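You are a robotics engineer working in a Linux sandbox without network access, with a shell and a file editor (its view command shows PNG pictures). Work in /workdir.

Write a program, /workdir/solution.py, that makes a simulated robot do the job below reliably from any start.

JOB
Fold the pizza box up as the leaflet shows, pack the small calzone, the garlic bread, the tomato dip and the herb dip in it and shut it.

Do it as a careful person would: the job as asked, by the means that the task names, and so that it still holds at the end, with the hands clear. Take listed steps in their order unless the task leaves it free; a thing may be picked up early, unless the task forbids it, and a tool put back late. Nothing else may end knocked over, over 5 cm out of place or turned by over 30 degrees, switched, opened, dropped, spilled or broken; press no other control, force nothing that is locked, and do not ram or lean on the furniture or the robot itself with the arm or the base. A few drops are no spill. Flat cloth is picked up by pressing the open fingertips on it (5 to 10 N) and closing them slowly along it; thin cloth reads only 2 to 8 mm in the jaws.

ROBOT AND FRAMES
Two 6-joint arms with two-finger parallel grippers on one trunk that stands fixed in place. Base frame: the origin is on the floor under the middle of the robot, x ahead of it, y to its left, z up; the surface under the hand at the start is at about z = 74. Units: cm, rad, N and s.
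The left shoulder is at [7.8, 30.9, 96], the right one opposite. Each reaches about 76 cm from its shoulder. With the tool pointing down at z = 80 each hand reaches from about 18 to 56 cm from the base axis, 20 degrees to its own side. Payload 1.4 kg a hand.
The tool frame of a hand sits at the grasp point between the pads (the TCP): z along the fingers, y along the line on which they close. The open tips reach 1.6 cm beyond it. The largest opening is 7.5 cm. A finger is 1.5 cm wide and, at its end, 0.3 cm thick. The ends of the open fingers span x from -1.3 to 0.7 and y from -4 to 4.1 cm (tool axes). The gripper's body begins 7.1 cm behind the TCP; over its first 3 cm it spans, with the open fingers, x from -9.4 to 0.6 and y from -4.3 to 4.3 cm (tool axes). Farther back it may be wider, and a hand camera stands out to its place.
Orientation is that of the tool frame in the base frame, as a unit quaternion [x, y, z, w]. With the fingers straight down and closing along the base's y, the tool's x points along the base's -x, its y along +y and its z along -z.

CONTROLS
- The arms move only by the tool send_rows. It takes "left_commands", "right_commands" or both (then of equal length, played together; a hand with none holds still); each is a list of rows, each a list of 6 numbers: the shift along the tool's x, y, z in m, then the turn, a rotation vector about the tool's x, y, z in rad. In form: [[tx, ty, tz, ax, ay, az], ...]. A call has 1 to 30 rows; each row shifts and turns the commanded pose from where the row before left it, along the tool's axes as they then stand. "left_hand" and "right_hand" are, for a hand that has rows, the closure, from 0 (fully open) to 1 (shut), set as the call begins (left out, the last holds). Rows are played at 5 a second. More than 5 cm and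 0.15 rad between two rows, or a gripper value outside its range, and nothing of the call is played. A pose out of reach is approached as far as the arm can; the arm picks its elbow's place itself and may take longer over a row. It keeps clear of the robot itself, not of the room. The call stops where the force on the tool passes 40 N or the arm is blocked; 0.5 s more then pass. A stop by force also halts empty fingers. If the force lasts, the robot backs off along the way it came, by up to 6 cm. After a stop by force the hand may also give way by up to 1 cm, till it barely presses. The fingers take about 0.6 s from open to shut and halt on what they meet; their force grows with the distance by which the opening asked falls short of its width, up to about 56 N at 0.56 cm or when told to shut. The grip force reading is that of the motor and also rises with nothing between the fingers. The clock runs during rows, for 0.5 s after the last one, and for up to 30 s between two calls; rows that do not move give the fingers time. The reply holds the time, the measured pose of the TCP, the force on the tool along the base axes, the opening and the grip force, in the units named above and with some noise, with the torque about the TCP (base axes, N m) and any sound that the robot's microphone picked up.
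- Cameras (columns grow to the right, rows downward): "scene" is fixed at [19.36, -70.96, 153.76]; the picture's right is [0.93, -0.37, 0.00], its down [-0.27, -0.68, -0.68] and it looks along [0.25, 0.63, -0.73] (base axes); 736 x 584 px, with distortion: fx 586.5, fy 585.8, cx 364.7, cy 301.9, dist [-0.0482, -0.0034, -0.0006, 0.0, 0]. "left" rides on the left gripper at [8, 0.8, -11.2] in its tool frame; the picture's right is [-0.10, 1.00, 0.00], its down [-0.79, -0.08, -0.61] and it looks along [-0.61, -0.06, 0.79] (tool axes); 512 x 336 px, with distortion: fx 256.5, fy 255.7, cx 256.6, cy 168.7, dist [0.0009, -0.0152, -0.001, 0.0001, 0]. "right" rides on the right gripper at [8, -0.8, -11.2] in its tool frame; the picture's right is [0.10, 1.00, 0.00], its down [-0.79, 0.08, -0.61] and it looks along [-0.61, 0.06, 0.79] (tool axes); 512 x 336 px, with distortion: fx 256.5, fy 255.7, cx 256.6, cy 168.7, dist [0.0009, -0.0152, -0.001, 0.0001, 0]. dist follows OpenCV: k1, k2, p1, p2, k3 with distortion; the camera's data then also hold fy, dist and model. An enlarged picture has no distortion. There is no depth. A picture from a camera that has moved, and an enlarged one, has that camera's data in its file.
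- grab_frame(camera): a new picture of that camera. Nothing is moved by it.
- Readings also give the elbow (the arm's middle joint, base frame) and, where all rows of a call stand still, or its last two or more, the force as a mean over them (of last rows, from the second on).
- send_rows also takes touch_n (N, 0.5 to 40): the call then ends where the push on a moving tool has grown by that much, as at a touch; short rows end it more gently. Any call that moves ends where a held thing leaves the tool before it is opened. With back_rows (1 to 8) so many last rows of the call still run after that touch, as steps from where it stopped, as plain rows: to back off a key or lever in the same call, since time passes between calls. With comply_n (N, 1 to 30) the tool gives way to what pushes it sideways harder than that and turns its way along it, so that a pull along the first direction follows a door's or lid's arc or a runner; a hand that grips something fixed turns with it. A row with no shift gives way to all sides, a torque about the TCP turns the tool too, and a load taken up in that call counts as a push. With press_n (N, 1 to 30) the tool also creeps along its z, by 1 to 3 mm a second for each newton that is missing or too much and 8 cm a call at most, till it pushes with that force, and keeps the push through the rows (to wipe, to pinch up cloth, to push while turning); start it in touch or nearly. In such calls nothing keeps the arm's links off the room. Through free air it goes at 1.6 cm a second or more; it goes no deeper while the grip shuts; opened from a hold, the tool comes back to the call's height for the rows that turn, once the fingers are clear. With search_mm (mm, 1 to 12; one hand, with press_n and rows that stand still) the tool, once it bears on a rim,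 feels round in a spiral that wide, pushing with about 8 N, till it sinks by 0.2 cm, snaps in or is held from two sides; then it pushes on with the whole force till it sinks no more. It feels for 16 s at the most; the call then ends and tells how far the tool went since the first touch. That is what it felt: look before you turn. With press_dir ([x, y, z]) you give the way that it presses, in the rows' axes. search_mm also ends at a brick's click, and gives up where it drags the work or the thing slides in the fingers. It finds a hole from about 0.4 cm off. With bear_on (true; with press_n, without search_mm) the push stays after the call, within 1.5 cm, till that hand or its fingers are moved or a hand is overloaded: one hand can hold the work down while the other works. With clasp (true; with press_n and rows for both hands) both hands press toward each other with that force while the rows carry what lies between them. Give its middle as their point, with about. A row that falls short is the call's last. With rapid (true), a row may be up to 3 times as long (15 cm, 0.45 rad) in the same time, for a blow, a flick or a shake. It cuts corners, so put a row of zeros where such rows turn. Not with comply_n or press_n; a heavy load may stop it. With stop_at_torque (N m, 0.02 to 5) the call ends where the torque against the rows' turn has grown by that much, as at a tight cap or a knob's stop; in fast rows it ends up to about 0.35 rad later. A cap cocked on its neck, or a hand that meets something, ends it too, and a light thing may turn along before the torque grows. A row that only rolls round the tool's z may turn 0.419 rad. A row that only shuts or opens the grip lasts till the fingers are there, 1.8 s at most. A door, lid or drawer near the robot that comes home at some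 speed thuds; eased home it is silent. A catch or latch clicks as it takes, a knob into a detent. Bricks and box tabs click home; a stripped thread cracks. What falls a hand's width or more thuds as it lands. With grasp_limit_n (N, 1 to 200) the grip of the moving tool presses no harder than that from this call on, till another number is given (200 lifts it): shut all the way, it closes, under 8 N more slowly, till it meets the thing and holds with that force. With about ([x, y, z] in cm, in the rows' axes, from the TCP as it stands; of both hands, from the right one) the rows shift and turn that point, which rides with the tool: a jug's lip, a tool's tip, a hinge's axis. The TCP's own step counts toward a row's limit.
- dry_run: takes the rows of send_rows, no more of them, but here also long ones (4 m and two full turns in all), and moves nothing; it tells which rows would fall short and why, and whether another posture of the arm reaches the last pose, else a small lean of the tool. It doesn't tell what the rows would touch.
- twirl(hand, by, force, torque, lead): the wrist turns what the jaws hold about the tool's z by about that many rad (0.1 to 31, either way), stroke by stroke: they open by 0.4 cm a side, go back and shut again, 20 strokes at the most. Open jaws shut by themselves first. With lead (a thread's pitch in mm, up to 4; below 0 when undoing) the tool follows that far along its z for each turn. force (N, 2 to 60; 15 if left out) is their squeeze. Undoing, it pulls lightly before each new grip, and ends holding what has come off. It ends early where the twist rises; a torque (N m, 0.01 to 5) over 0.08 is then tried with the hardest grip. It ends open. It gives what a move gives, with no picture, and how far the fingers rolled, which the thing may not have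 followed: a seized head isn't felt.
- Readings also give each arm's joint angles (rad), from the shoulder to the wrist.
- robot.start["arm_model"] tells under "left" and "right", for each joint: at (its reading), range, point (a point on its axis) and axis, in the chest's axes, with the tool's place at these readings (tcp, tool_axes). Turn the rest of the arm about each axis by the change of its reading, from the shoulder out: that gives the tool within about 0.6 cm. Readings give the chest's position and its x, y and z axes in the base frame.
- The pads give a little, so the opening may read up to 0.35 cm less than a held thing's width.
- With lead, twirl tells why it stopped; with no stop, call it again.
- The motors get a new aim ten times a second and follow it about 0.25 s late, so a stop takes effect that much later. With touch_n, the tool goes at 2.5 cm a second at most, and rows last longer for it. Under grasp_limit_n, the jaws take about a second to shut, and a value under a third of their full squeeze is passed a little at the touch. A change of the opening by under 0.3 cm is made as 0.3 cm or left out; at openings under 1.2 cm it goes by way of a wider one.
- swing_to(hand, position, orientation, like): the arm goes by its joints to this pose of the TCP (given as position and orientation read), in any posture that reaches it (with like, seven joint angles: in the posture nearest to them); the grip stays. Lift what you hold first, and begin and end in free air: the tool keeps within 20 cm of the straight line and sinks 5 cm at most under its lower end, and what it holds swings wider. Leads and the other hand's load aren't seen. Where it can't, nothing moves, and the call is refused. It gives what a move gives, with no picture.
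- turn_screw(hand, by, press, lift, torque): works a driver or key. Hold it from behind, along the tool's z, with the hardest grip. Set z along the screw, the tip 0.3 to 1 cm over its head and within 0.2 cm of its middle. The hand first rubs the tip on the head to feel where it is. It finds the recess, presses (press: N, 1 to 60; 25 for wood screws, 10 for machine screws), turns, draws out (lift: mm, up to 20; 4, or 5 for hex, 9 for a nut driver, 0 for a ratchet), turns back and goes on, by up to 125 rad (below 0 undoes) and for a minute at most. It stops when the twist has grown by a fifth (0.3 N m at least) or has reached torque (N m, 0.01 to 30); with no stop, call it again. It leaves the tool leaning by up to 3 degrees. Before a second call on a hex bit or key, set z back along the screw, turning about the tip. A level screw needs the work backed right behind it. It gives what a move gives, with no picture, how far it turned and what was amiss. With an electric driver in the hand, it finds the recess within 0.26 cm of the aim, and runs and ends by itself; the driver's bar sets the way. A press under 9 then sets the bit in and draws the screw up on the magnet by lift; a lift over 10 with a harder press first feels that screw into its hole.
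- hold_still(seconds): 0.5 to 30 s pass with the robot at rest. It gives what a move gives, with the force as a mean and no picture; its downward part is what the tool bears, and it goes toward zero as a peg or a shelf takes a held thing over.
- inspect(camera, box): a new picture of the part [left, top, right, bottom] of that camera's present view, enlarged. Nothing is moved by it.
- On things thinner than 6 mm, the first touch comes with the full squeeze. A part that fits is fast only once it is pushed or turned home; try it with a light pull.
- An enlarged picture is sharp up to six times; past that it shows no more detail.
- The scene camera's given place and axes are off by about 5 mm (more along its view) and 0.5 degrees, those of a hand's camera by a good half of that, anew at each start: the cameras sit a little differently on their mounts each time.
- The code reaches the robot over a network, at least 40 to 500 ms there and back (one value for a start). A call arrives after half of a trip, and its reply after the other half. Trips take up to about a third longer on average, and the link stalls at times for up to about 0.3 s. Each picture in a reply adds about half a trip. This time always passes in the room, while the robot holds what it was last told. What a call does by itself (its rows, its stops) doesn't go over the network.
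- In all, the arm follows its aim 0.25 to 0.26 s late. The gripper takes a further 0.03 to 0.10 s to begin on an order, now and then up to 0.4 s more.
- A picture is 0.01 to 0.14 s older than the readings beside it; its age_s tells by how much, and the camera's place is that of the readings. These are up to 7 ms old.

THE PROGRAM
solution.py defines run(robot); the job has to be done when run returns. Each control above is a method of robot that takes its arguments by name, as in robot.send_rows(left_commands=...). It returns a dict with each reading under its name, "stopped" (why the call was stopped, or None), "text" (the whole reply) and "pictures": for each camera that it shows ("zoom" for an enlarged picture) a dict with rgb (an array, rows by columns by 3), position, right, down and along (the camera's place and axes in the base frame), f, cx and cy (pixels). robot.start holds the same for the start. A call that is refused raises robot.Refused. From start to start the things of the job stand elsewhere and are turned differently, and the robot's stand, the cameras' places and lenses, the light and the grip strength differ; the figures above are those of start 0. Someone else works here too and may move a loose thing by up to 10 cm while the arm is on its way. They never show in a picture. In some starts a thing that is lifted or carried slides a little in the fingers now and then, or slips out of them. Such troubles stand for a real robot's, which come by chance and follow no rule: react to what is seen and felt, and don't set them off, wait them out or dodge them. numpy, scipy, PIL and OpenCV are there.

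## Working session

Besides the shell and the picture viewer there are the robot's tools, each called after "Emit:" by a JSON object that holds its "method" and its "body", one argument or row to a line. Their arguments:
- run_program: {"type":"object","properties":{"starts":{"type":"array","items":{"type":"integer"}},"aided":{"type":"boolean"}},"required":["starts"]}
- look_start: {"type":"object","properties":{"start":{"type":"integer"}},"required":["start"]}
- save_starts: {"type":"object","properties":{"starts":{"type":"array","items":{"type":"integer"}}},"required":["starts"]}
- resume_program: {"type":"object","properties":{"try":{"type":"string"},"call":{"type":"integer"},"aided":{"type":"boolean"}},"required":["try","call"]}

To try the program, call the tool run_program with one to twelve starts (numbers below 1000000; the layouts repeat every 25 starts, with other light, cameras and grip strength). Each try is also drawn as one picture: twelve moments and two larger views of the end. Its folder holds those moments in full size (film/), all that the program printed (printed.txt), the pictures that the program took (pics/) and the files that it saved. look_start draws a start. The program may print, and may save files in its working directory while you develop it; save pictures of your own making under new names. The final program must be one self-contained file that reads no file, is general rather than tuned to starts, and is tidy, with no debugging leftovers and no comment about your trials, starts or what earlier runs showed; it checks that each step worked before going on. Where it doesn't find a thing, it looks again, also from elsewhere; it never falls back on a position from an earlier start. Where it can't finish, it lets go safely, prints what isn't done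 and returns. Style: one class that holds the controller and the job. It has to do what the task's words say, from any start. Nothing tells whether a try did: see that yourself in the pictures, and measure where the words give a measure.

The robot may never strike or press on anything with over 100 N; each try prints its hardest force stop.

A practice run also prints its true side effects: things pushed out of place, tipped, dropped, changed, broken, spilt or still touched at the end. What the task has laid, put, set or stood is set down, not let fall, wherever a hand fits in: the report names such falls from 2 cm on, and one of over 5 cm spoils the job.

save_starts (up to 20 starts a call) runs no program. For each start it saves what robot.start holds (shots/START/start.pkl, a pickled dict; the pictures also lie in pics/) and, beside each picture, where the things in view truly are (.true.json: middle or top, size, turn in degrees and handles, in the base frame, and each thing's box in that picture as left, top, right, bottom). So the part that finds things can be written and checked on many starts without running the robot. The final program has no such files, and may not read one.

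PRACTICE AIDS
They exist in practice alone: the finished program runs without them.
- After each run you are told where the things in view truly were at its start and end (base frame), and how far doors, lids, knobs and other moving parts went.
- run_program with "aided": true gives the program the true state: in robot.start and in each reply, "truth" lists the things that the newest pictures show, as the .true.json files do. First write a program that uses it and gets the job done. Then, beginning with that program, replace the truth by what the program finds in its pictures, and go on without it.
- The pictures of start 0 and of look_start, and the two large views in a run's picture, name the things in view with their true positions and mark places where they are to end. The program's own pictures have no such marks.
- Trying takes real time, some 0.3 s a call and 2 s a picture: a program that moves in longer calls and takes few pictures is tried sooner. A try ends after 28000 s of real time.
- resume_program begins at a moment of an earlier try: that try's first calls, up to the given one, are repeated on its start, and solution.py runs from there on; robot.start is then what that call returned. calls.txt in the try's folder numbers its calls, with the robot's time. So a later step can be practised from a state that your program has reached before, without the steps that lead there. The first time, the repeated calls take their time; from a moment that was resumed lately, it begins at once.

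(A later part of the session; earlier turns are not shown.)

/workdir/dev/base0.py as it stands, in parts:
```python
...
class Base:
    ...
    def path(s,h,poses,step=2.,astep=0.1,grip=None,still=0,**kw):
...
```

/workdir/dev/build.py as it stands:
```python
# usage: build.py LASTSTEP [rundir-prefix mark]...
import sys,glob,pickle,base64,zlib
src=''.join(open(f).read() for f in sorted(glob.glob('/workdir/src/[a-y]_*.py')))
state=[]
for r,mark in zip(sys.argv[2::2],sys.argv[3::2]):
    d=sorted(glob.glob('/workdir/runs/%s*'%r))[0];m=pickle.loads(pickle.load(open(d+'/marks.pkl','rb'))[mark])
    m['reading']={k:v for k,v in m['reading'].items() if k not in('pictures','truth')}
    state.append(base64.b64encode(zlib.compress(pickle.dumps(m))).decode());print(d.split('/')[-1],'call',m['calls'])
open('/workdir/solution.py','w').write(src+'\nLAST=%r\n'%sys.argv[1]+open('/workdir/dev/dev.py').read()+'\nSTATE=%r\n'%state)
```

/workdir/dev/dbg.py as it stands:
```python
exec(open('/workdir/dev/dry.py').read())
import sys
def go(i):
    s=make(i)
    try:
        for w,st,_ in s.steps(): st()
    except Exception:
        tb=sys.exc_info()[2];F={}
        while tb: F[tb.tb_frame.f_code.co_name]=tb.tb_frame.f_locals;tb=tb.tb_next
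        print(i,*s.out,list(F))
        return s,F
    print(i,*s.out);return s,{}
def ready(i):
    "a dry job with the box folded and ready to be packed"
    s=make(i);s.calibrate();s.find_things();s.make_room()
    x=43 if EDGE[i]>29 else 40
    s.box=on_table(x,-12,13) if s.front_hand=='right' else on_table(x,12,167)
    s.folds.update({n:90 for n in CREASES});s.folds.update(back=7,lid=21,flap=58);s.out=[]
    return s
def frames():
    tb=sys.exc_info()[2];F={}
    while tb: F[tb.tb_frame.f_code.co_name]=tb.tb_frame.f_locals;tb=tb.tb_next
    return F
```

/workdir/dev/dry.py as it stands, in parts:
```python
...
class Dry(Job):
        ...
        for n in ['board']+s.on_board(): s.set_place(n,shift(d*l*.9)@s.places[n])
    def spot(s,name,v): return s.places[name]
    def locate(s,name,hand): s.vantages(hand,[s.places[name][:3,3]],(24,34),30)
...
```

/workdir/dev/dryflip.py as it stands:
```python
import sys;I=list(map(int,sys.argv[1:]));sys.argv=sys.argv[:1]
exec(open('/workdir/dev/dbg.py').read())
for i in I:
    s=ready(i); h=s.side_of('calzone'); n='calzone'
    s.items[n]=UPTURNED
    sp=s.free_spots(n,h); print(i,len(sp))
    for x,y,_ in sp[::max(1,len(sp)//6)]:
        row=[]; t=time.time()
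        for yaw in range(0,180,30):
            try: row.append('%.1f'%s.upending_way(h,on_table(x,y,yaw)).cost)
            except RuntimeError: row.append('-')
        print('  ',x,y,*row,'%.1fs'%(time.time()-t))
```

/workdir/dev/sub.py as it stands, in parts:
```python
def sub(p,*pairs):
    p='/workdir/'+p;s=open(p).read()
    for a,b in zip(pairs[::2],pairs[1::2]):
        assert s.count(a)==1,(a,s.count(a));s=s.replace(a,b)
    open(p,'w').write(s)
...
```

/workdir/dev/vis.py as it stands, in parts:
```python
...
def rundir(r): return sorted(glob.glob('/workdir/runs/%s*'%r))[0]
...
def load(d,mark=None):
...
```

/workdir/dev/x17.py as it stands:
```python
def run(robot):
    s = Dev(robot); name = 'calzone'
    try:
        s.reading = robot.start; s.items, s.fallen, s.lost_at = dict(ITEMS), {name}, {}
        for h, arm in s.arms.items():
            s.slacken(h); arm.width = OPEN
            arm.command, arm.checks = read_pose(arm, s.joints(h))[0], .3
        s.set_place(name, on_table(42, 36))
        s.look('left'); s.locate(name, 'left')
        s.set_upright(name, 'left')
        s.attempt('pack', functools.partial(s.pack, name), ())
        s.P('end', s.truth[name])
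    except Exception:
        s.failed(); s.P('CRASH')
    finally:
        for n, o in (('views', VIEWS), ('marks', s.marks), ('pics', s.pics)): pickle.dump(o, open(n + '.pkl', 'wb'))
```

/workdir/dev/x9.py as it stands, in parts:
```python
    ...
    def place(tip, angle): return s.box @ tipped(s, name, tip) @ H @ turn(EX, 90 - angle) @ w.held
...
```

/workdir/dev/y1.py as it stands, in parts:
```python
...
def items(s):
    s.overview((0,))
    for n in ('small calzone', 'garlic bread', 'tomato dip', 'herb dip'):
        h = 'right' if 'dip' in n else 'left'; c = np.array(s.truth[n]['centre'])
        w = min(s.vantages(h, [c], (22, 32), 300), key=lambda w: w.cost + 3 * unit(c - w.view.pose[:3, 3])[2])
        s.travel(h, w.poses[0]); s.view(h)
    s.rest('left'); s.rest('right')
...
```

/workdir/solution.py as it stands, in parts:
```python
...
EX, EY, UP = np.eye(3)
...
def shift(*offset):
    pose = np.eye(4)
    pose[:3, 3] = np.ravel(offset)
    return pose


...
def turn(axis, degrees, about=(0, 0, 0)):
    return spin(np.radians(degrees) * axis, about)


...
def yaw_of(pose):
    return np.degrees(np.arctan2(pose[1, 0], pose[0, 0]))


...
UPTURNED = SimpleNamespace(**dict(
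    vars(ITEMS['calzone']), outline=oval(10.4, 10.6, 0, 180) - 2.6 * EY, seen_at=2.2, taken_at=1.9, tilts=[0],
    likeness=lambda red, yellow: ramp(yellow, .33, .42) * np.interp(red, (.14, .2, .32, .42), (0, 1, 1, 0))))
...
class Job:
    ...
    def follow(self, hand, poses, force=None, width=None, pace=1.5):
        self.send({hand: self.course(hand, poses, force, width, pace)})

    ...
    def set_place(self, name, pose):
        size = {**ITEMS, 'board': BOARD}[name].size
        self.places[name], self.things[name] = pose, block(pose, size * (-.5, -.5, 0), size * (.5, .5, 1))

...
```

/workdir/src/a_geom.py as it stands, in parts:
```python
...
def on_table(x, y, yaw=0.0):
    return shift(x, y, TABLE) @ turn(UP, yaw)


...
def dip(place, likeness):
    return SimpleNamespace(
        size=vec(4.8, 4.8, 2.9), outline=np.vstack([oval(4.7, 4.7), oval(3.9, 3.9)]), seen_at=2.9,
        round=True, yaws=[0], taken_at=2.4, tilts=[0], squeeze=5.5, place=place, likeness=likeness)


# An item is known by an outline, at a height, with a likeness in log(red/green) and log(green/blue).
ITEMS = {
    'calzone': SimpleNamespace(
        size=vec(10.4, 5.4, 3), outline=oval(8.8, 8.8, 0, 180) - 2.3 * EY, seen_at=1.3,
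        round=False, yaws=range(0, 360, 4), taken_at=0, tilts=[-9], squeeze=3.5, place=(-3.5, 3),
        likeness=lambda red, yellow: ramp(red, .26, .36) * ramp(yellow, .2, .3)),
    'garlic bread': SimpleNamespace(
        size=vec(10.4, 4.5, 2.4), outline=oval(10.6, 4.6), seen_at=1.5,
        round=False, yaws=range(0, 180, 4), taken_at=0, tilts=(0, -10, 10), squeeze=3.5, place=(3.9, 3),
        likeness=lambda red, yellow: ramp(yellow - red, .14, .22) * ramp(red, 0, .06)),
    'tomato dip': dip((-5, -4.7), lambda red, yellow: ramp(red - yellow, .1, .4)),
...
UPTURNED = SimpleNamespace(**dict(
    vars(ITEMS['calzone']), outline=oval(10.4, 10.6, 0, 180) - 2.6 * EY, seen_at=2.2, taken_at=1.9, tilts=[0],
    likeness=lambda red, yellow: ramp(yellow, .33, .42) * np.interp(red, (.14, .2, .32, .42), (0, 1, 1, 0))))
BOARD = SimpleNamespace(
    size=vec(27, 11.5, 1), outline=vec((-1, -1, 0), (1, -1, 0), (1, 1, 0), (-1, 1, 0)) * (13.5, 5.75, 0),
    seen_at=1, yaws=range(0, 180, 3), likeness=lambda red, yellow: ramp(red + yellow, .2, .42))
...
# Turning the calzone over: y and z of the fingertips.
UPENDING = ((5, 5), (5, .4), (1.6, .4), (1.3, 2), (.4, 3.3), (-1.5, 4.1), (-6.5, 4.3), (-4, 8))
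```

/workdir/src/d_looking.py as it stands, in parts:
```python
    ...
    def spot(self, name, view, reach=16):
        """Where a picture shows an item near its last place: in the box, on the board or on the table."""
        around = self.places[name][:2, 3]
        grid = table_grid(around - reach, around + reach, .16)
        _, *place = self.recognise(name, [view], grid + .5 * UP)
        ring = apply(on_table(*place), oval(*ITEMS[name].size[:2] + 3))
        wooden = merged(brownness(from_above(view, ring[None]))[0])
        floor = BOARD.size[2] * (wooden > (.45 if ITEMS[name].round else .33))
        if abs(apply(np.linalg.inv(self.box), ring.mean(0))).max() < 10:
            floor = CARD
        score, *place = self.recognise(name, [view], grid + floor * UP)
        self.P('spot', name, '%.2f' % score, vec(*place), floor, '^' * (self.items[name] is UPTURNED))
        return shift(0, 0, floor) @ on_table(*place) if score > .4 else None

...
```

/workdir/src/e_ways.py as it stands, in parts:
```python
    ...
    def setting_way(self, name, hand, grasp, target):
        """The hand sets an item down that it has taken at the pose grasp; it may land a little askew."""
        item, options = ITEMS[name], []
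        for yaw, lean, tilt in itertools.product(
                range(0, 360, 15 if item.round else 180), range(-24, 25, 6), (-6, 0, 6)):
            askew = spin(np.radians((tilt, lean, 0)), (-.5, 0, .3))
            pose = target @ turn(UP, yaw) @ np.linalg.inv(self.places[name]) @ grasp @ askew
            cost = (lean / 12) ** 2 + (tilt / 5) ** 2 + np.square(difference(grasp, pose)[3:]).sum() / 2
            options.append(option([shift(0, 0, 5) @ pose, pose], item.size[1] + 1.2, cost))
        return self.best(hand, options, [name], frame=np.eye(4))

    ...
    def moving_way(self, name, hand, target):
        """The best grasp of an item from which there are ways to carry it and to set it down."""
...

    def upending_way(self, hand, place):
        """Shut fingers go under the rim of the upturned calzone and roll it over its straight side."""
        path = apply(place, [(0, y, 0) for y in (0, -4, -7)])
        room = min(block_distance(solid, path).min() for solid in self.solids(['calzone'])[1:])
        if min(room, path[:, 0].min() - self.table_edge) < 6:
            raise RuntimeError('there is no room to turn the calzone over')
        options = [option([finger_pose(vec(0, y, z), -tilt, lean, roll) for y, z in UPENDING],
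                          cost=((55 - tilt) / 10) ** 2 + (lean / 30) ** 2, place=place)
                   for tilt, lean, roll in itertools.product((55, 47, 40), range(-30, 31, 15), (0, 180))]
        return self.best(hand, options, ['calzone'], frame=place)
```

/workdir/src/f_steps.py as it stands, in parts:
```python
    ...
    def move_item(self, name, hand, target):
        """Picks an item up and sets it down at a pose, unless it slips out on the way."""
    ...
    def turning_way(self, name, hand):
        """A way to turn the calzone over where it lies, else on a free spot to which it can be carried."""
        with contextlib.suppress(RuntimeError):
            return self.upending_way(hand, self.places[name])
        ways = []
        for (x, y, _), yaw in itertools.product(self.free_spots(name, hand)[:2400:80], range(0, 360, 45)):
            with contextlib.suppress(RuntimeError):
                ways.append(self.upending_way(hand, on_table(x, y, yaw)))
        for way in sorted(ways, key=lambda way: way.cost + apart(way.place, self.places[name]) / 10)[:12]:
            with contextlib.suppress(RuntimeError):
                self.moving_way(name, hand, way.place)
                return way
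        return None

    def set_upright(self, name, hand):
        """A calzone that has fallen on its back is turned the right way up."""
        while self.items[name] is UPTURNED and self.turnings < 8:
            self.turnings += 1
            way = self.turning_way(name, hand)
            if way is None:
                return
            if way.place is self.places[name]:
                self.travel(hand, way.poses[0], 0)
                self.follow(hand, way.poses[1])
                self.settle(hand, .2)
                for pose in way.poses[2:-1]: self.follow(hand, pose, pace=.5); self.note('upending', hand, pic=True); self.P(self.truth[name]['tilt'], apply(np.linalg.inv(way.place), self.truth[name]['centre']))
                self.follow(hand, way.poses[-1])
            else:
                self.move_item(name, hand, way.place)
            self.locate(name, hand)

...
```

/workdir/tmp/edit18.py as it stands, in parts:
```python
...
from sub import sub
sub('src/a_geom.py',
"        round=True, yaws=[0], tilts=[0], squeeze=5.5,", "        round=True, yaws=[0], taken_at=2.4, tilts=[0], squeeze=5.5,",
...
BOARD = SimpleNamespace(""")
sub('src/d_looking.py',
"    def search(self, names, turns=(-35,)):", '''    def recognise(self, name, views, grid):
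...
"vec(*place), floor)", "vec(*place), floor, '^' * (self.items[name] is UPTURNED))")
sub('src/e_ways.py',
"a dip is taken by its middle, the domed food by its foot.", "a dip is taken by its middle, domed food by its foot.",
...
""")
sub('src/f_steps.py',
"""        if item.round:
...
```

Emit:
{"method": "resume_program", "body": {
  "try": "082_start142",
  "call": 1261,
  "aided": true
}}

```text
start 142: the program ran to its end; ended at 1415 s after 11 calls; force stops 0; side effects: none; picture: runs/086_start142/film.png
truly, at the start (base frame, cm): pizza box middle [40.8, -0.7, 74.1], turned 31.0 degrees; small calzone middle [42.9, 41.4, 76.5], turned 66.0 degrees; pizza box inside top [40.7, -0.6, 74.3], turned 31.0 degrees; garlic bread middle [48.4, 53.4, 76.2], turned 66.0 degrees; tomato dip middle [62.5, -39.5, 75.5], turned -77.0 degrees; herb dip middle [46.9, -35.0, 75.5], turned -40.0 degrees; pizza box left side middle [30.5, -7.0, 74.1], turned to 0.0 degrees (shut 90.0, open 0.0); pizza box left front ear middle [37.1, -17.9, 74.1], turned to 0.0 degrees (shut 90.0, open 0.0); pizza box left back ear middle [24.0, 3.8, 74.1], turned to 0.0 degrees (shut 90.0, open 0.0); pizza box front wall middle [47.4, -11.5, 74.1], turned to -0.0 degrees (shut 90.0, open 0.0); serving board middle [45.5, 46.8, 74.5], turned -24.0 degrees; pizza box wall top middle [48.8, -13.9, 74.1], turned to -0.0 degrees (shut 90.0, open 0.0); pizza box inner wall middle [50.2, -16.2, 74.1], turned to -0.0 degrees (shut 90.0, open 0.0); pizza box back wall middle [34.3, 10.1, 74.1], turned to -0.0 degrees (shut 90.0, open 0.0); pizza box right side middle [51.2, 5.6, 74.1], turned to 0.0 degrees (shut 90.0, open 0.0); pizza box lid flap middle [22.0, 30.4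, 74.1], turned to 0.0 degrees (shut 90.0, open 0.0)
truly, at the end (base frame, cm): pizza box middle [38.2, -14.1, 74.1], turned 6.0 degrees; small calzone middle [43.4, 29.4, 75.5], turned -53.0 degrees; pizza box inside top [38.2, -13.9, 74.3], turned 6.0 degrees; garlic bread middle [48.4, 53.3, 76.2], turned 67.0 degrees; tomato dip middle [62.5, -39.5, 75.5], turned -77.0 degrees; herb dip middle [46.8, -50.2, 75.5], turned -10.0 degrees; serving board middle [45.5, 46.8, 74.5], turned -24.0 degrees; pizza box lid flap middle [34.7, 19.1, 83.8], turned to 56.7 degrees (shut 90.0, open 0.0); pizza box left front ear middle [32.5, -24.6, 76.6], turned to 89.6 degrees (shut 90.0, open 0.0); pizza box wall top middle [39.2, -23.9, 79.1], turned to 88.9 degrees (shut 90.0, open 0.0); pizza box front wall middle [39.2, -24.2, 76.6], turned to 89.4 degrees (shut 90.0, open 0.0); pizza box left side middle [28.5, -15.1, 76.6], turned to 89.2 degrees (shut 90.0, open 0.0); pizza box right lid wing middle [44.9, 10.3, 80.1], turned to 88.9 degrees (shut 90.0, open 0.0); pizza box lid middle [35.7, 9.8, 78.2], turned to 16.8 degrees (shut 90.0, open 0.0); pizza box left lid wing middle [26.6, 8.4, 80.1], turned to 89.5 degrees (shut 90.0, open 0.0); pizza box right side middle [47.8, -13.1, 76.6], turned to 89.2 degrees (shut 90.0, open 0.0)
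truly, parts that move: pizza box left side turns from 90 (shut) to 0 (open) degrees: 0 at the start, 0 to 89.2 on the way, 89.2 at the end; pizza box left front ear turns from 90 (shut) to 0 (open) degrees: 0 at the start, 0 to 89.6 on the way, 89.6 at the end; pizza box left back ear turns from 90 (shut) to 0 (open) degrees: 0 at the start, 0 to 87.9 on the way, 87.9 at the end; pizza box front wall turns from 90 (shut) to 0 (open) degrees: -0 at the start, -0 to 89.4 on the way, 89.4 at the end; pizza box wall top turns from 90 (shut) to 0 (open) degrees: -0 at the start, -0 to 88.9 on the way, 88.9 at the end; pizza box inner wall turns from 90 (shut) to 0 (open) degrees: -0 at the start, -0 to 90.2 on the way, 90.2 at the end; pizza box back wall turns from 90 (shut) to 0 (open) degrees: -0 at the start, -0 to 5.2 on the way, 5.2 at the end; pizza box right side turns from 90 (shut) to 0 (open) degrees: 0 at the start, 0 to 89.2 on the way, 89.2 at the end
```

```bash
cd /workdir; export OMP_NUM_THREADS=1; tail -2 runs/086_start142/log.txt | cut -c1-150; sed -i 's/def spot(s,name,v):/def spot(s,name,*v):/' dev/dry.py; sed -i 's/s.reading = robot.start;/s.reading = robot.start; s.turnings = 0;/' dev/x17.py; python3 dev/dryflip.py 17 | head -8 && python3 dev/build.py shut 082_start142 fold_flap; cat dev/x17.py >> solution.py
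```

```text
 end lfe=90 fr=89 fl=57 rfe=90
CRASH
17 1905
   54.5 35.5 6.2 4.0 2.6 1.0 2.7 0.6 0.1s
   54.0 29.0 1.3 1.0 1.4 3.1 - - 0.1s
   32.5 25.5 - - - - - - 0.0s
   38.0 62.0 - - - - - 1.0 0.0s
   56.5 22.0 1.3 0.8 4.2 - - - 0.1s
   40.0 68.0 - - - 0.6 0.6 0.7 0.1s
   32.5 74.5 - - - - - - 0.0s
082_start142 call 1030
```

Emit:
{"method": "resume_program", "body": {
  "try": "082_start142",
  "call": 1261,
  "aided": true
}}

```text
start 142: the program ran to its end; ended at 1832 s after 394 calls; force stops 0; side effects: none; picture: runs/087_start142/film.png
truly, at the start (base frame, cm): pizza box middle [40.8, -0.7, 74.1], turned 31.0 degrees; small calzone middle [42.9, 41.4, 76.5], turned 66.0 degrees; pizza box inside top [40.7, -0.6, 74.3], turned 31.0 degrees; garlic bread middle [48.4, 53.4, 76.2], turned 66.0 degrees; tomato dip middle [62.5, -39.5, 75.5], turned -77.0 degrees; herb dip middle [46.9, -35.0, 75.5], turned -40.0 degrees; pizza box left side middle [30.5, -7.0, 74.1], turned to 0.0 degrees (shut 90.0, open 0.0); pizza box left front ear middle [37.1, -17.9, 74.1], turned to 0.0 degrees (shut 90.0, open 0.0); pizza box left back ear middle [24.0, 3.8, 74.1], turned to 0.0 degrees (shut 90.0, open 0.0); pizza box front wall middle [47.4, -11.5, 74.1], turned to -0.0 degrees (shut 90.0, open 0.0); serving board middle [45.5, 46.8, 74.5], turned -24.0 degrees; pizza box wall top middle [48.8, -13.9, 74.1], turned to -0.0 degrees (shut 90.0, open 0.0); pizza box inner wall middle [50.2, -16.2, 74.1], turned to -0.0 degrees (shut 90.0, open 0.0); pizza box back wall middle [34.3, 10.1, 74.1], turned to -0.0 degrees (shut 90.0, open 0.0); pizza box right side middle [51.2, 5.6, 74.1], turned to 0.0 degrees (shut 90.0, open 0.0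); pizza box lid flap middle [22.0, 30.4, 74.1], turned to 0.0 degrees (shut 90.0, open 0.0)
truly, at the end (base frame, cm): pizza box middle [38.2, -14.0, 74.1], turned 6.0 degrees; small calzone middle [34.9, -10.8, 75.7], turned -83.0 degrees; pizza box inside top [38.2, -13.9, 74.3], turned 6.0 degrees; garlic bread middle [48.4, 53.4, 76.2], turned 67.0 degrees; tomato dip middle [62.5, -39.5, 75.5], turned -77.0 degrees; herb dip middle [46.8, -50.2, 75.5], turned -10.0 degrees; pizza box left back ear middle [30.3, -4.9, 76.6], turned to 87.9 degrees (shut 90.0, open 0.0); pizza box right back ear middle [44.1, -3.7, 76.6], turned to 93.0 degrees (shut 90.0, open 0.0); pizza box back wall middle [36.9, -1.5, 74.4], turned to 5.2 degrees (shut 90.0, open 0.0); pizza box left side middle [28.6, -15.0, 76.6], turned to 89.2 degrees (shut 90.0, open 0.0); pizza box left lid wing middle [26.6, 8.5, 80.1], turned to 89.5 degrees (shut 90.0, open 0.0); pizza box lid middle [35.7, 9.8, 78.2], turned to 16.8 degrees (shut 90.0, open 0.0); pizza box right lid wing middle [44.9, 10.4, 80.1], turned to 88.9 degrees (shut 90.0, open 0.0); pizza box right side middle [47.8, -13.1, 76.6], turned to 89.2 degrees (shut 90.0, open 0.0); pizza box left front ear middle [32.5, -24.5, 76.6], turned to 89.6 degrees (shut 90.0, open 0.0); pizza box wall top middle [39.2, -23.9, 79.1], turned to 88.9 degrees (shut 90.0, open 0.0)
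truly, parts that move: pizza box left side turns from 90 (shut) to 0 (open) degrees: 0 at the start, 0 to 89.2 on the way, 89.2 at the end; pizza box left front ear turns from 90 (shut) to 0 (open) degrees: 0 at the start, 0 to 89.6 on the way, 89.6 at the end; pizza box left back ear turns from 90 (shut) to 0 (open) degrees: 0 at the start, 0 to 87.9 on the way, 87.9 at the end; pizza box front wall turns from 90 (shut) to 0 (open) degrees: -0 at the start, -0 to 89.4 on the way, 89.4 at the end; pizza box wall top turns from 90 (shut) to 0 (open) degrees: -0 at the start, -0 to 88.9 on the way, 88.9 at the end; pizza box inner wall turns from 90 (shut) to 0 (open) degrees: -0 at the start, -0 to 90.2 on the way, 90.2 at the end; pizza box back wall turns from 90 (shut) to 0 (open) degrees: -0 at the start, -0 to 5.2 on the way, 5.2 at the end; pizza box right side turns from 90 (shut) to 0 (open) degrees: 0 at the start, 0 to 89.2 on the way, 89.2 at the end
The calzone slipped out of the fingers.
The calzone slipped out of the fingers.
```

```bash
cd /workdir; grep -v "^carry" runs/087_start142/log.txt | cut -c1-130 | head -50
```

```text
spot calzone 0.73 [43.44 29.76 120. ] 1.0 ^
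spot calzone 0.84 [43.6 29.6 120. ] 1.0 ^
spot calzone 0.92 [43.56 29.56 124. ] 0.0 ^
 picked 2.4 N l [9.7 42.1 1.8] e [0.1 -0.2 0. ] F [0 0 0] w5.26 lfe=90 fr=89 fl=57 rfe=90
!! 1060 stopped in row 3 (left hand): the held thing left the tool; the comman
spot calzone 0.87 [43.08 29.18 120. ] 0.0 ^
spot calzone 0.85 [43.24 29.18 120. ] 1.0 ^
spot calzone 0.91 [43.2 29.14 120. ] 0.0 ^
 picked 2.2 N l [9.4 42. 1.6] e [0.1 0.1 -0.1] F [-1 0 1] w5.15
!! 1095 stopped in row 3 (left hand): the held thing left the tool; the comman
spot calzone 0.89 [43.5 28.56 124. ] 0.0 ^
spot calzone 0.90 [43.5 28.56 128. ] 0.0 ^
spot calzone 0.82 [42.82 29. 132. ] 1.0 ^
 picked 2.3 N l [9.4 41.5 0.5] e [-0.1 -0.1 -0.1] F [0 0 0] w5.00
 set l [12.2 38.1 0.6] e [0. 0. 0.2] F [0 1 3] w4.54
spot calzone 0.84 [46.68 25.16 180. ] 0.0 ^
spot calzone 0.83 [46.52 25. 180. ] 0.0 ^
spot calzone 0.85 [46.32 24.96 176. ] 0.0 ^
 picked 1.9 N l [11.1 38.2 0.6] e [-0.1 0. -0.1] F [0 0 1] w4.79
 set l [11.5 38.2 0.5] e [-0.3 0. 0. ] F [0 0 3] w4.39
spot calzone 0.84 [46.84 25. 180. ] 0.0 ^
spot calzone 0.83 [46.52 25.32 180. ] 0.0 ^
spot calzone 0.84 [46.64 25.28 180. ] 0.0 ^
 picked 4.8 N l [11.7 38.5 0.9] e [0.4 -0. 0.2] F [-2 1 1] w4.46
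 set l [12. 38.1 0.8] e [0.1 -0.1 0.3] F [0 0 2] w4.46
spot calzone 0.85 [46.84 25.16 180. ] 0.0 ^
spot calzone 0.85 [46.68 25.32 180. ] 0.0 ^
spot calzone 0.83 [46.64 24.8 180. ] 0.0 ^
 picked 6.0 N l [11.7 38.2 0.9] e [0.1 -0.3 0.2] F [1 0 0] w4.43
 set l [11.6 38.1 0.7] e [-0.2 0. 0.2] F [1 0 4] w4.43
spot calzone 0.84 [47. 25.16 180. ] 0.0 ^
spot calzone 0.83 [46.68 25.16 180. ] 0.0 ^
spot calzone 0.83 [46.8 24.96 180. ] 0.0 ^
 picked 6.0 N l [11.3 38.4 0.5] e [-0.2 0.1 -0.1] F [0 0 4] w4.46
 set l [11.3 38.3 0.6] e [-0.5 0.2 0.1] F [0 0 1] w4.46
spot calzone 0.85 [46.84 25.16 180. ] 0.0 ^
spot calzone 0.84 [46.52 25. 180. ] 0.0 ^
spot calzone 0.84 [46.64 25.12 180. ] 0.0 ^
 picked 5.4 N l [11.5 38.2 0.7] e [0.3 0. 0. ] F [-1 1 1] w4.43
 set l [11.6 38.1 0.7] e [-0.3 -0. 0.2] F [0 0 0] w4.43
spot calzone 0.84 [46.84 25. 180. ] 0.0 ^
spot calzone 0.83 [46.68 25.16 180. ] 0.0 ^
spot calzone 0.83 [46.48 24.96 180. ] 0.0 ^
 picked 5.6 N l [11.7 38.3 0.6] e [0.1 -0.1 -0. ] F [-1 0 0] w4.46
 set l [-3.6 3.3 0.5] e [-0.1 0.2 -0.2] F [0 0 0] w4.64
look 1421 0.77 [38.6 -14. 5.8] lfe=97(90) rfe=99(90)
spot calzone 0.90 [35.2 -10.86 96. ] 0.27 ^
end {'name': 'small calzone', 'centre': [34.9, -10.8, 75.7], 'size': [10.4, 5.4, 3.0], 'yaw': -83.0, 'tilt': 172, 'foot_top_z': [7
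```

```bash
cd /workdir; export OMP_NUM_THREADS=1; python3 - <<'E'
import sys; sys.path.insert(0,'/workdir/dev')
from sub import sub
sub('src/e_ways.py',"def upending_way(self, hand, place):","def upending_way(self, hand, place, needed):","self.table_edge) < 6:","self.table_edge) < needed:")
sub('src/f_steps.py',"self.upending_way(hand, self.places[name])","self.upending_way(hand, self.places[name], 5)","on_table(x, y, yaw)))","on_table(x, y, yaw), 7))")
sub('src/d_looking.py',"floor = BOARD.size[2] * (wooden > (.45 if ITEMS[name].round else .33))","floor = BOARD.size[2] * (wooden > self.items[name].wooden)")
sub('src/a_geom.py',"taken_at=2.4, tilts=[0], squeeze=5.5,","wooden=.45, taken_at=2.4, tilts=[0], squeeze=5.5,",
"taken_at=0, tilts=[-9],","wooden=.33, taken_at=0, tilts=[-9],",
"taken_at=0, tilts=(0, -10, 10), squeeze=3.5, place=(3.9, 3),\n        likeness","wooden=.33, taken_at=0, tilts=(0, -10, 10), squeeze=3.5,\n        place=(3.9, 3), likeness",
"seen_at=2.2, taken_at=1.9, tilts=[0],","seen_at=2.2,\n    wooden=.8, taken_at=1.9, tilts=[0],",
"log(green/blue).\n","log(green/blue).\n# It lies on the board if more than a share of its surroundings looks wooden.\n")
E
sed -i 's/on_table(x,y,yaw))/on_table(x,y,yaw),7)/' dev/dryflip.py; python3 dev/dryflip.py 17 | head -3 && python3 dev/build.py shut 082_start142 fold_flap; cat dev/x17.py >> solution.py
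```

```text
17 1905
   54.5 35.5 6.2 4.0 2.6 1.0 2.7 0.6 0.1s
   54.0 29.0 1.3 1.0 1.4 3.1 - - 0.1s
082_start142 call 1030
```

Emit:
{"method": "resume_program", "body": {
  "try": "082_start142",
  "call": 1261,
  "aided": true
}}

```text
start 142: the program ran to its end; ended at 1838 s after 368 calls; force stops 0; side effects: none; picture: runs/088_start142/film.png
truly, at the start (base frame, cm): pizza box middle [40.8, -0.7, 74.1], turned 31.0 degrees; small calzone middle [42.9, 41.4, 76.5], turned 66.0 degrees; pizza box inside top [40.7, -0.6, 74.3], turned 31.0 degrees; garlic bread middle [48.4, 53.4, 76.2], turned 66.0 degrees; tomato dip middle [62.5, -39.5, 75.5], turned -77.0 degrees; herb dip middle [46.9, -35.0, 75.5], turned -40.0 degrees; pizza box left side middle [30.5, -7.0, 74.1], turned to 0.0 degrees (shut 90.0, open 0.0); pizza box left front ear middle [37.1, -17.9, 74.1], turned to 0.0 degrees (shut 90.0, open 0.0); pizza box left back ear middle [24.0, 3.8, 74.1], turned to 0.0 degrees (shut 90.0, open 0.0); pizza box front wall middle [47.4, -11.5, 74.1], turned to -0.0 degrees (shut 90.0, open 0.0); serving board middle [45.5, 46.8, 74.5], turned -24.0 degrees; pizza box wall top middle [48.8, -13.9, 74.1], turned to -0.0 degrees (shut 90.0, open 0.0); pizza box inner wall middle [50.2, -16.2, 74.1], turned to -0.0 degrees (shut 90.0, open 0.0); pizza box back wall middle [34.3, 10.1, 74.1], turned to -0.0 degrees (shut 90.0, open 0.0); pizza box right side middle [51.2, 5.6, 74.1], turned to 0.0 degrees (shut 90.0, open 0.0); pizza box lid flap middle [22.0, 30.4, 74.1], turned to 0.0 degrees (shut 90.0, open 0.0)
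truly, at the end (base frame, cm): pizza box middle [38.2, -14.1, 74.1], turned 6.0 degrees; small calzone middle [34.9, -10.8, 75.7], turned -84.0 degrees; pizza box inside top [38.2, -13.9, 74.3], turned 6.0 degrees; garlic bread middle [48.4, 53.3, 76.2], turned 67.0 degrees; tomato dip middle [62.5, -39.5, 75.5], turned -77.0 degrees; herb dip middle [46.8, -50.2, 75.5], turned -10.0 degrees; pizza box left side middle [28.5, -15.1, 76.6], turned to 89.2 degrees (shut 90.0, open 0.0); pizza box left back ear middle [30.3, -4.9, 76.6], turned to 87.9 degrees (shut 90.0, open 0.0); pizza box wall top middle [39.2, -23.9, 79.1], turned to 88.9 degrees (shut 90.0, open 0.0); pizza box back wall middle [36.9, -1.5, 74.4], turned to 5.2 degrees (shut 90.0, open 0.0); pizza box right back ear middle [44.1, -3.7, 76.6], turned to 93.0 degrees (shut 90.0, open 0.0); pizza box left front ear middle [32.5, -24.6, 76.6], turned to 89.6 degrees (shut 90.0, open 0.0); pizza box inner wall middle [39.1, -23.5, 76.7], turned to 90.2 degrees (shut 90.0, open 0.0); pizza box front wall middle [39.2, -24.2, 76.6], turned to 89.4 degrees (shut 90.0, open 0.0); pizza box right side middle [47.8, -13.1, 76.6], turned to 89.2 degrees (shut 90.0, open 0.0); pizza box left lid wing middle [26.6, 8.4, 80.1], turned to 89.5 degrees (shut 90.0, open 0.0)
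truly, parts that move: pizza box left side turns from 90 (shut) to 0 (open) degrees: 0 at the start, 0 to 89.2 on the way, 89.2 at the end; pizza box left front ear turns from 90 (shut) to 0 (open) degrees: 0 at the start, 0 to 89.6 on the way, 89.6 at the end; pizza box left back ear turns from 90 (shut) to 0 (open) degrees: 0 at the start, 0 to 87.9 on the way, 87.9 at the end; pizza box front wall turns from 90 (shut) to 0 (open) degrees: -0 at the start, -0 to 89.4 on the way, 89.4 at the end; pizza box wall top turns from 90 (shut) to 0 (open) degrees: -0 at the start, -0 to 88.9 on the way, 88.9 at the end; pizza box inner wall turns from 90 (shut) to 0 (open) degrees: -0 at the start, -0 to 90.2 on the way, 90.2 at the end; pizza box back wall turns from 90 (shut) to 0 (open) degrees: -0 at the start, -0 to 5.2 on the way, 5.2 at the end; pizza box right side turns from 90 (shut) to 0 (open) degrees: 0 at the start, 0 to 89.2 on the way, 89.2 at the end
```

```bash
cd /workdir; grep -v "^carry" runs/088_start142/log.txt | cut -c1-130 | head -42
```

```text
spot calzone 0.78 [43.6 29.6 120. ] 0.0 ^
spot calzone 0.87 [43.44 29.6 120. ] 0.0 ^
spot calzone 0.81 [43.72 29.08 124. ] 0.0 ^
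 picked 4.8 N l [9.4 42.8 0.5] e [0. -0. -0.] F [0 0 1] w4.75 lfe=90 fr=89 fl=57 rfe=90
 set l [12.7 38.5 0.7] e [-0.1 -0. 0.2] F [0 0 2] w4.75
spot calzone 0.88 [46.86 25.98 180. ] 0.0 ^
spot calzone 0.88 [46.86 26.14 180. ] 0.0 ^
spot calzone 0.84 [46.98 25.78 184. ] 0.0 ^
 picked 7.3 N l [11.9 39.3 0.7] e [0.1 0. 0.1] F [0 -1 3] w4.61
 set l [12.6 38.5 0.7] e [0.1 -0.1 0.2] F [1 -1 2] w4.61
spot calzone 0.89 [47.5 25.82 180. ] 0.0 ^
spot calzone 0.90 [47.5 25.66 184. ] 0.0 ^
spot calzone 0.83 [47.46 25.62 180. ] 0.0 ^
 picked 4.8 N l [12.6 38.7 0.6] e [0.1 0. -0. ] F [0 0 2] w4.75
 set l [12.5 38.6 0.5] e [0. -0. 0.] F [0 0 2] w4.75
spot calzone 0.87 [47.66 25.66 180. ] 0.0 ^
spot calzone 0.89 [47.66 25.82 180. ] 0.0 ^
spot calzone 0.85 [47.46 25.62 180. ] 0.0 ^
 picked 4.8 N l [12.7 39. 0.6] e [0. 0.2 0. ] F [0 0 1] w4.72
 set l [12.4 38.5 0.6] e [-0. -0.1 0.1] F [1 0 3] w4.72
spot calzone 0.89 [47.34 25.66 180. ] 0.0 ^
spot calzone 0.88 [47.5 25.5 180. ] 0.0 ^
spot calzone 0.84 [47.14 25.46 180. ] 0.0 ^
 picked 3.8 N l [12.4 38.5 0.5] e [-0.1 -0.1 -0.1] F [-1 0 1] w4.75
 set l [12.3 38.5 0.5] e [-0.1 -0.1 -0. ] F [0 0 1] w4.75
spot calzone 0.88 [47.34 25.66 180. ] 0.0 ^
spot calzone 0.87 [47.34 25.5 180. ] 0.0 ^
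spot calzone 0.84 [47.46 25.46 180. ] 0.0 ^
 picked 4.4 N l [12.4 38.6 0.8] e [0.1 0. 0.2] F [0 0 0] w4.75
 set l [12.2 38.7 0.6] e [-0.2 0.1 0.1] F [0 0 2] w4.75
spot calzone 0.90 [47.18 25.98 180. ] 0.0 ^
spot calzone 0.88 [47.34 25.82 180. ] 0.0 ^
spot calzone 0.85 [47.14 25.62 180. ] 0.0 ^
 picked 4.3 N l [12.2 38.7 0.5] e [-0.1 -0.2 -0.1] F [0 0 2] w4.75
 set l [12.3 38.4 0.6] e [-0.1 -0.1 0.1] F [0 0 0] w4.75
spot calzone 0.88 [47.5 25.82 180. ] 0.0 ^
spot calzone 0.88 [47.34 25.66 180. ] 0.0 ^
spot calzone 0.84 [47.3 25.62 180. ] 0.0 ^
 picked 4.8 N l [12.3 38.7 0.7] e [0. -0.1 0.1] F [0 0 2] w4.75
 set l [12.5 38.4 0.7] e [0. -0.2 0.2] F [0 0 2] w4.75
spot calzone 0.89 [47.5 25.66 180. ] 0.0 ^
spot calzone 0.89 [47.66 25.5 180. ] 0.0 ^
```

```bash
cd /workdir; export OMP_NUM_THREADS=1; python3 - <<'E'
import sys; sys.path.insert(0,'/workdir/dev')
from sub import sub
sub('src/e_ways.py',"item.size[1] + 1.2, cost))","item.size[1] + 1.2, cost, yaw=yaw))")
sub('src/f_steps.py',"""                self.moving_way(name, hand, way.place)
                return way
""","""                if not self.moving_way(name, hand, way.place).setting.yaw:
                    return way
""","/ 10)[:12]:","/ 10)[:20]:")
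E
cat > tmp/tw.py <<'E'
exec(open('/workdir/dev/vis.py').read())
J,V=load(rundir('082_start142'),'fold_flap'); n='calzone'
J.items={**ITEMS,n:UPTURNED}; J.P=lambda *a:None
J.set_place(n,on_table(43.4,29.6,120)); t=time.time()
for k in range(3):
    w=J.turning_way(n,'left'); print(w.place[:2,3],yaw_of(w.place),w.cost,w.place is J.places[n],time.time()-t)
    if w.place is J.places[n]: break
    J.set_place(n,shift(.5,-.5,0)@w.place@turn(UP,4))
E
python3 tmp/tw.py && python3 dev/build.py shut 082_start142 fold_flap; cat dev/x17.py >> solution.py
```

```text
[53.  30.5] 89.99999999999999 1.1152870936027333 False 3.0960426330566406
[53.5 30. ] 93.99999999999999 2.015104116572564 True 3.129477024078369
082_start142 call 1030
```

Emit:
{"method": "resume_program", "body": {
  "try": "082_start142",
  "call": 1261,
  "aided": true
}}

```text
start 142: the program ran to its end; ended at 1720 s after 325 calls; force stops 0; side effects: none; picture: runs/089_start142/film.png
truly, at the start (base frame, cm): pizza box middle [40.8, -0.7, 74.1], turned 31.0 degrees; small calzone middle [42.9, 41.4, 76.5], turned 66.0 degrees; pizza box inside top [40.7, -0.6, 74.3], turned 31.0 degrees; garlic bread middle [48.4, 53.4, 76.2], turned 66.0 degrees; tomato dip middle [62.5, -39.5, 75.5], turned -77.0 degrees; herb dip middle [46.9, -35.0, 75.5], turned -40.0 degrees; pizza box left side middle [30.5, -7.0, 74.1], turned to 0.0 degrees (shut 90.0, open 0.0); pizza box left front ear middle [37.1, -17.9, 74.1], turned to 0.0 degrees (shut 90.0, open 0.0); pizza box left back ear middle [24.0, 3.8, 74.1], turned to 0.0 degrees (shut 90.0, open 0.0); pizza box front wall middle [47.4, -11.5, 74.1], turned to -0.0 degrees (shut 90.0, open 0.0); serving board middle [45.5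, 46.8, 74.5], turned -24.0 degrees; pizza box wall top middle [48.8, -13.9, 74.1], turned to -0.0 degrees (shut 90.0, open 0.0); pizza box inner wall middle [50.2, -16.2, 74.1], turned to -0.0 degrees (shut 90.0, open 0.0); pizza box back wall middle [34.3, 10.1, 74.1], turned to -0.0 degrees (shut 90.0, open 0.0); pizza box right side middle [51.2, 5.6, 74.1], turned to 0.0 degrees (shut 90.0, open 0.0); pizza box lid flap middle [22.0, 30.4, 74.1], turned to 0.0 degrees (shut 90.0, open 0.0)
truly, at the end (base frame, cm): pizza box middle [38.2, -14.1, 74.1], turned 6.0 degrees; small calzone middle [34.4, -11.5, 75.7], turned -94.0 degrees; pizza box inside top [38.2, -13.9, 74.3], turned 6.0 degrees; garlic bread middle [48.4, 53.3, 76.2], turned 67.0 degrees; tomato dip middle [62.5, -39.5, 75.5], turned -77.0 degrees; herb dip middle [46.8, -50.2, 75.5], turned -10.0 degrees; pizza box left back ear middle [30.3, -4.9, 76.6], turned to 87.9 degrees (shut 90.0, open 0.0); pizza box right back ear middle [44.1, -3.7, 76.6], turned to 93.0 degrees (shut 90.0, open 0.0); pizza box back wall middle [36.9, -1.5, 74.4], turned to 5.2 degrees (shut 90.0, open 0.0); pizza box left side middle [28.5, -15.1, 76.6], turned to 89.2 degrees (shut 90.0, open 0.0); pizza box right side middle [47.8, -13.1, 76.6], turned to 89.2 degrees (shut 90.0, open 0.0); pizza box wall top middle [39.2, -23.9, 79.1], turned to 88.9 degrees (shut 90.0, open 0.0); pizza box inner wall middle [39.1, -23.5, 76.7], turned to 90.2 degrees (shut 90.0, open 0.0); pizza box lid middle [35.7, 9.8, 78.2], turned to 16.8 degrees (shut 90.0, open 0.0); pizza box front wall middle [39.2, -24.2, 76.6], turned to 89.4 degrees (shut 90.0, open 0.0); pizza box left lid wing middle [26.6, 8.4, 80.1], turned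 to 89.5 degrees (shut 90.0, open 0.0)
truly, parts that move: pizza box left side turns from 90 (shut) to 0 (open) degrees: 0 at the start, 0 to 89.2 on the way, 89.2 at the end; pizza box left front ear turns from 90 (shut) to 0 (open) degrees: 0 at the start, 0 to 89.6 on the way, 89.6 at the end; pizza box left back ear turns from 90 (shut) to 0 (open) degrees: 0 at the start, 0 to 87.9 on the way, 87.9 at the end; pizza box front wall turns from 90 (shut) to 0 (open) degrees: -0 at the start, -0 to 89.4 on the way, 89.4 at the end; pizza box wall top turns from 90 (shut) to 0 (open) degrees: -0 at the start, -0 to 88.9 on the way, 88.9 at the end; pizza box inner wall turns from 90 (shut) to 0 (open) degrees: -0 at the start, -0 to 90.2 on the way, 90.2 at the end; pizza box back wall turns from 90 (shut) to 0 (open) degrees: -0 at the start, -0 to 5.2 on the way, 5.2 at the end; pizza box right side turns from 90 (shut) to 0 (open) degrees: 0 at the start, 0 to 89.2 on the way, 89.2 at the end
```

```bash
cd /workdir; grep -v "^carry" runs/089_start142/log.txt | cut -c1-130 | head -40
```

```text
spot calzone 0.78 [43.6 29.6 120. ] 0.0 ^
spot calzone 0.89 [43.44 29.44 124. ] 0.0 ^
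spot calzone 0.83 [43.56 29.08 124. ] 0.0 ^
 picked 3.8 N l [9.5 42.4 0.5] e [0.1 -0.2 -0. ] F [0 0 2] w4.75 lfe=90 fr=89 fl=57 rfe=90
 set l [18.9 42.6 0.5] e [0. -0. 0.] F [0 0 1] w4.75
spot calzone 0.90 [53.64 30.98 92. ] 0.0 ^
 upending 1094 l [18.2 43.4 0.5] e [0.2 -0.1 0.1] F [0 0 1] w0.00
172 [0. -0.46 1.4 ]
 upending 1097 l [18.6 43.4 2.2] e [0.3 -0. 0.2] F [0 0 0] w0.00
168 [-0.01 -0.96 1.7 ]
 upending 1100 l [19.3 43.4 3.4] e [0.1 -0. 0.1] F [0 0 -1] w0.00
155 [-0.13 -1.56 1.9 ]
 upending 1103 l [21.4 43.2 4.5] e [0.3 -0. 0.4] F [-2 0 0] w0.00
109 [-0.2 -3.36 2.4 ]
 upending 1106 l [26.4 42.8 4.8] e [0.4 -0.1 0.5] F [-2 0 0] w0.00
68 [-0.26 -5.25 3. ]
spot calzone 0.87 [54.28 30.98 92. ] 0.0 ^
 upending 1122 l [18.8 43.4 0.4] e [0.1 -0. -0. ] F [-1 0 1] w0.00
172 [0.31 -0.43 1.4 ]
 upending 1125 l [19.3 43.4 2.1] e [0.3 0. 0.1] F [0 0 -1] w0.00
166 [0.18 -1.03 1.7 ]
 upending 1128 l [19.9 43.3 3.3] e [0.1 -0. -0. ] F [0 0 0] w0.00
154 [0.17 -1.43 1.9 ]
 upending 1131 l [21.9 43.1 4.3] e [0.2 -0.1 0.2] F [-1 0 0] w0.00
106 [0.1 -3.43 2.4 ]
 upending 1134 l [27. 42.7 4.7] e [0.3 -0.1 0.4] F [-1 0 0] w0.00
65 [0.03 -5.32 3. ]
spot calzone 0.90 [55.24 31.46 92. ] 0.0 ^
 upending 1154 l [19.8 43.6 0.4] e [0.2 -0.2 -0. ] F [-2 0 1] w0.00
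172 [0.22 -0.57 1.4 ]
 upending 1157 l [20.2 43.6 2.1] e [0.3 -0.1 0.1] F [0 0 -1] w0.00
169 [0.2 -1.07 1.6 ]
 upending 1160 l [21.1 43.6 3.4] e [0.2 -0.1 0.1] F [0 0 -1] w0.00
154 [0.18 -1.67 1.9 ]
 upending 1163 l [23.2 43.3 4.5] e [0.4 -0.3 0.4] F [-1 0 0] w0.00
113 [0.03 -3.26 2.4 ]
 upending 1166 l [28.2 43. 4.9] e [0.4 -0.2 0.6] F [-2 0 0] w0.00
68 [-0.05 -5.46 3. ]
spot calzone 0.92 [56.36 31.94 88. ] 0.0 ^
 upending 1186 l [21. 44.3 0.4] e [0.1 0.1 0. ] F [0 0 1] w0.00
```

```bash
cd /workdir; export OMP_NUM_THREADS=1; python3 - <<'E'
import sys; sys.path.insert(0,'/workdir/dev')
from sub import sub
sub('src/a_geom.py',"(-6.5, 4.3), (-4, 8))","(-6.5, 4.3), (-9, 3.8), (-8, 8))")
sub('src/e_ways.py',"for y in (0, -4, -7)]","for y in (0, -4, -8)]")
s=open('src/f_steps.py').read()
i=s.index("                for pose in way.poses[2:-1]:"); j=s.index("            else:\n                self.move_item(name, hand, way.place)")
open('src/f_steps.py','w').write(s[:i]+"                self.follow(hand, way.poses[2:], pace=.5)\n"+s[j:])
E
python3 dev/build.py shut 082_start142 fold_flap; cat dev/x17.py >> solution.py
```

```text
082_start142 call 1030
```

Emit:
{"method": "resume_program", "body": {
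  "try": "082_start142",
  "call": 1261,
  "aided": true
}}

```text
start 142: the program ran to its end; ended at 1657 s after 236 calls; force stops 0; side effects: none; picture: runs/090_start142/film.png
truly, at the start (base frame, cm): pizza box middle [40.8, -0.7, 74.1], turned 31.0 degrees; small calzone middle [42.9, 41.4, 76.5], turned 66.0 degrees; pizza box inside top [40.7, -0.6, 74.3], turned 31.0 degrees; garlic bread middle [48.4, 53.4, 76.2], turned 66.0 degrees; tomato dip middle [62.5, -39.5, 75.5], turned -77.0 degrees; herb dip middle [46.9, -35.0, 75.5], turned -40.0 degrees; pizza box left side middle [30.5, -7.0, 74.1], turned to 0.0 degrees (shut 90.0, open 0.0); pizza box left front ear middle [37.1, -17.9, 74.1], turned to 0.0 degrees (shut 90.0, open 0.0); pizza box left back ear middle [24.0, 3.8, 74.1], turned to 0.0 degrees (shut 90.0, open 0.0); pizza box front wall middle [47.4, -11.5, 74.1], turned to -0.0 degrees (shut 90.0, open 0.0); serving board middle [45.5, 46.8, 74.5], turned -24.0 degrees; pizza box wall top middle [48.8, -13.9, 74.1], turned to -0.0 degrees (shut 90.0, open 0.0); pizza box inner wall middle [50.2, -16.2, 74.1], turned to -0.0 degrees (shut 90.0, open 0.0); pizza box back wall middle [34.3, 10.1, 74.1], turned to -0.0 degrees (shut 90.0, open 0.0); pizza box right side middle [51.2, 5.6, 74.1], turned to 0.0 degrees (shut 90.0, open 0.0); pizza box lid flap middle [22.0, 30.4, 74.1], turned to 0.0 degrees (shut 90.0, open 0.0)
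truly, at the end (base frame, cm): pizza box middle [38.2, -14.1, 74.1], turned 6.0 degrees; small calzone middle [35.1, -11.5, 75.8], turned 93.0 degrees; pizza box inside top [38.1, -13.9, 74.3], turned 6.0 degrees; garlic bread middle [42.2, -10.3, 75.5], turned -84.0 degrees; tomato dip middle [62.5, -39.5, 75.5], turned -77.0 degrees; herb dip middle [46.8, -50.2, 75.5], turned -10.0 degrees; pizza box left back ear middle [30.2, -4.9, 76.6], turned to 87.9 degrees (shut 90.0, open 0.0); pizza box left side middle [28.5, -15.1, 76.6], turned to 89.2 degrees (shut 90.0, open 0.0); pizza box back wall middle [36.9, -1.5, 74.4], turned to 5.2 degrees (shut 90.0, open 0.0); pizza box right back ear middle [44.1, -3.7, 76.6], turned to 93.0 degrees (shut 90.0, open 0.0); pizza box wall top middle [39.2, -23.9, 79.1], turned to 88.9 degrees (shut 90.0, open 0.0); pizza box right side middle [47.8, -13.1, 76.6], turned to 89.2 degrees (shut 90.0, open 0.0); pizza box inner wall middle [39.1, -23.5, 76.7], turned to 90.2 degrees (shut 90.0, open 0.0); pizza box left front ear middle [32.4, -24.5, 76.6], turned to 89.6 degrees (shut 90.0, open 0.0); pizza box front wall middle [39.2, -24.2, 76.6], turned to 89.4 degrees (shut 90.0, open 0.0); pizza box left lid wing middle [26.6, 8.4, 80.1], turned to 89.5 degrees (shut 90.0, open 0.0)
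truly, parts that move: pizza box left side turns from 90 (shut) to 0 (open) degrees: 0 at the start, 0 to 89.2 on the way, 89.2 at the end; pizza box left front ear turns from 90 (shut) to 0 (open) degrees: 0 at the start, 0 to 89.6 on the way, 89.6 at the end; pizza box left back ear turns from 90 (shut) to 0 (open) degrees: 0 at the start, 0 to 87.9 on the way, 87.9 at the end; pizza box front wall turns from 90 (shut) to 0 (open) degrees: -0 at the start, -0 to 89.4 on the way, 89.4 at the end; pizza box wall top turns from 90 (shut) to 0 (open) degrees: -0 at the start, -0 to 88.9 on the way, 88.9 at the end; pizza box inner wall turns from 90 (shut) to 0 (open) degrees: -0 at the start, -0 to 90.2 on the way, 90.2 at the end; pizza box back wall turns from 90 (shut) to 0 (open) degrees: -0 at the start, -0 to 5.2 on the way, 5.2 at the end; pizza box right side turns from 90 (shut) to 0 (open) degrees: 0 at the start, 0 to 89.2 on the way, 89.2 at the end
```

```bash
cd /workdir; grep -v "^carry" runs/090_start142/log.txt | cut -c1-150 | head -24
```

```text
spot calzone 0.79 [43.6 29.6 124. ] 0.0 ^
spot calzone 0.90 [43.44 29.28 124. ] 0.0 ^
spot calzone 0.84 [43.56 28.92 124. ] 0.0 ^
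 picked 3.7 N l [9.5 42.2 0.5] e [0.1 -0.2 -0.1] F [0 0 0] w4.75 lfe=90 fr=89 fl=57 rfe=90
 set l [18.8 42.8 0.4] e [-0.1 0.1 -0.1] F [0 0 2] w4.75
spot calzone 0.90 [53.48 31.3 92. ] 0.0 ^
spot calzone 0.87 [61.48 30.66 268. ] 0.0 
spot garlic bread 0.88 [48.76 53.24 68. ] 1.0 
spot garlic bread 0.87 [48.72 53.52 68. ] 1.0 
 picked 4.8 N l [17.2 66.2 0.9] e [0.3 -0.2 0.2] F [1 0 3] w3.85
 set l [3.9 2.4 0.7] e [-0. 0.2 0.4] F [-1 3 5] w3.85
look 1149 0.75 [38.5 -14.2 5.7] lfe=97(90) rfe=98(90)
spot garlic bread 0.84 [42.73 -10.44 96. ] 0.27 
spot calzone 0.93 [61.64 30.66 268. ] 0.0 
spot calzone 0.82 [60.96 29.98 264. ] 1.0 
 picked 5.5 N l [27.8 42.4 0.6] e [0.1 -0.1 -0. ] F [-2 0 1] w4.72
 set l [27.7 42.2 0.6] e [-0. -0.1 -0.1] F [0 0 2] w4.72
look 1205 0.78 [38.5 -14.1 5.7] lfe=98(90)
spot calzone 0.90 [62.12 30.5 200. ] 0.0 
spot calzone 0.91 [61.96 30.34 200. ] 0.0 
spot calzone 0.74 [62.08 30.62 200. ] 0.0 
 picked 3.7 N l [28.1 41.8 0.5] e [0. -0.1 0.1] F [0 0 1] w4.79
 set l [-3.6 2.7 1. ] e [0. -0. 0.1] F [0 0 3] w4.79
look 1263 0.73 [38.5 -14.1 5.7] lfe=99(90) rfe=99(90)
```

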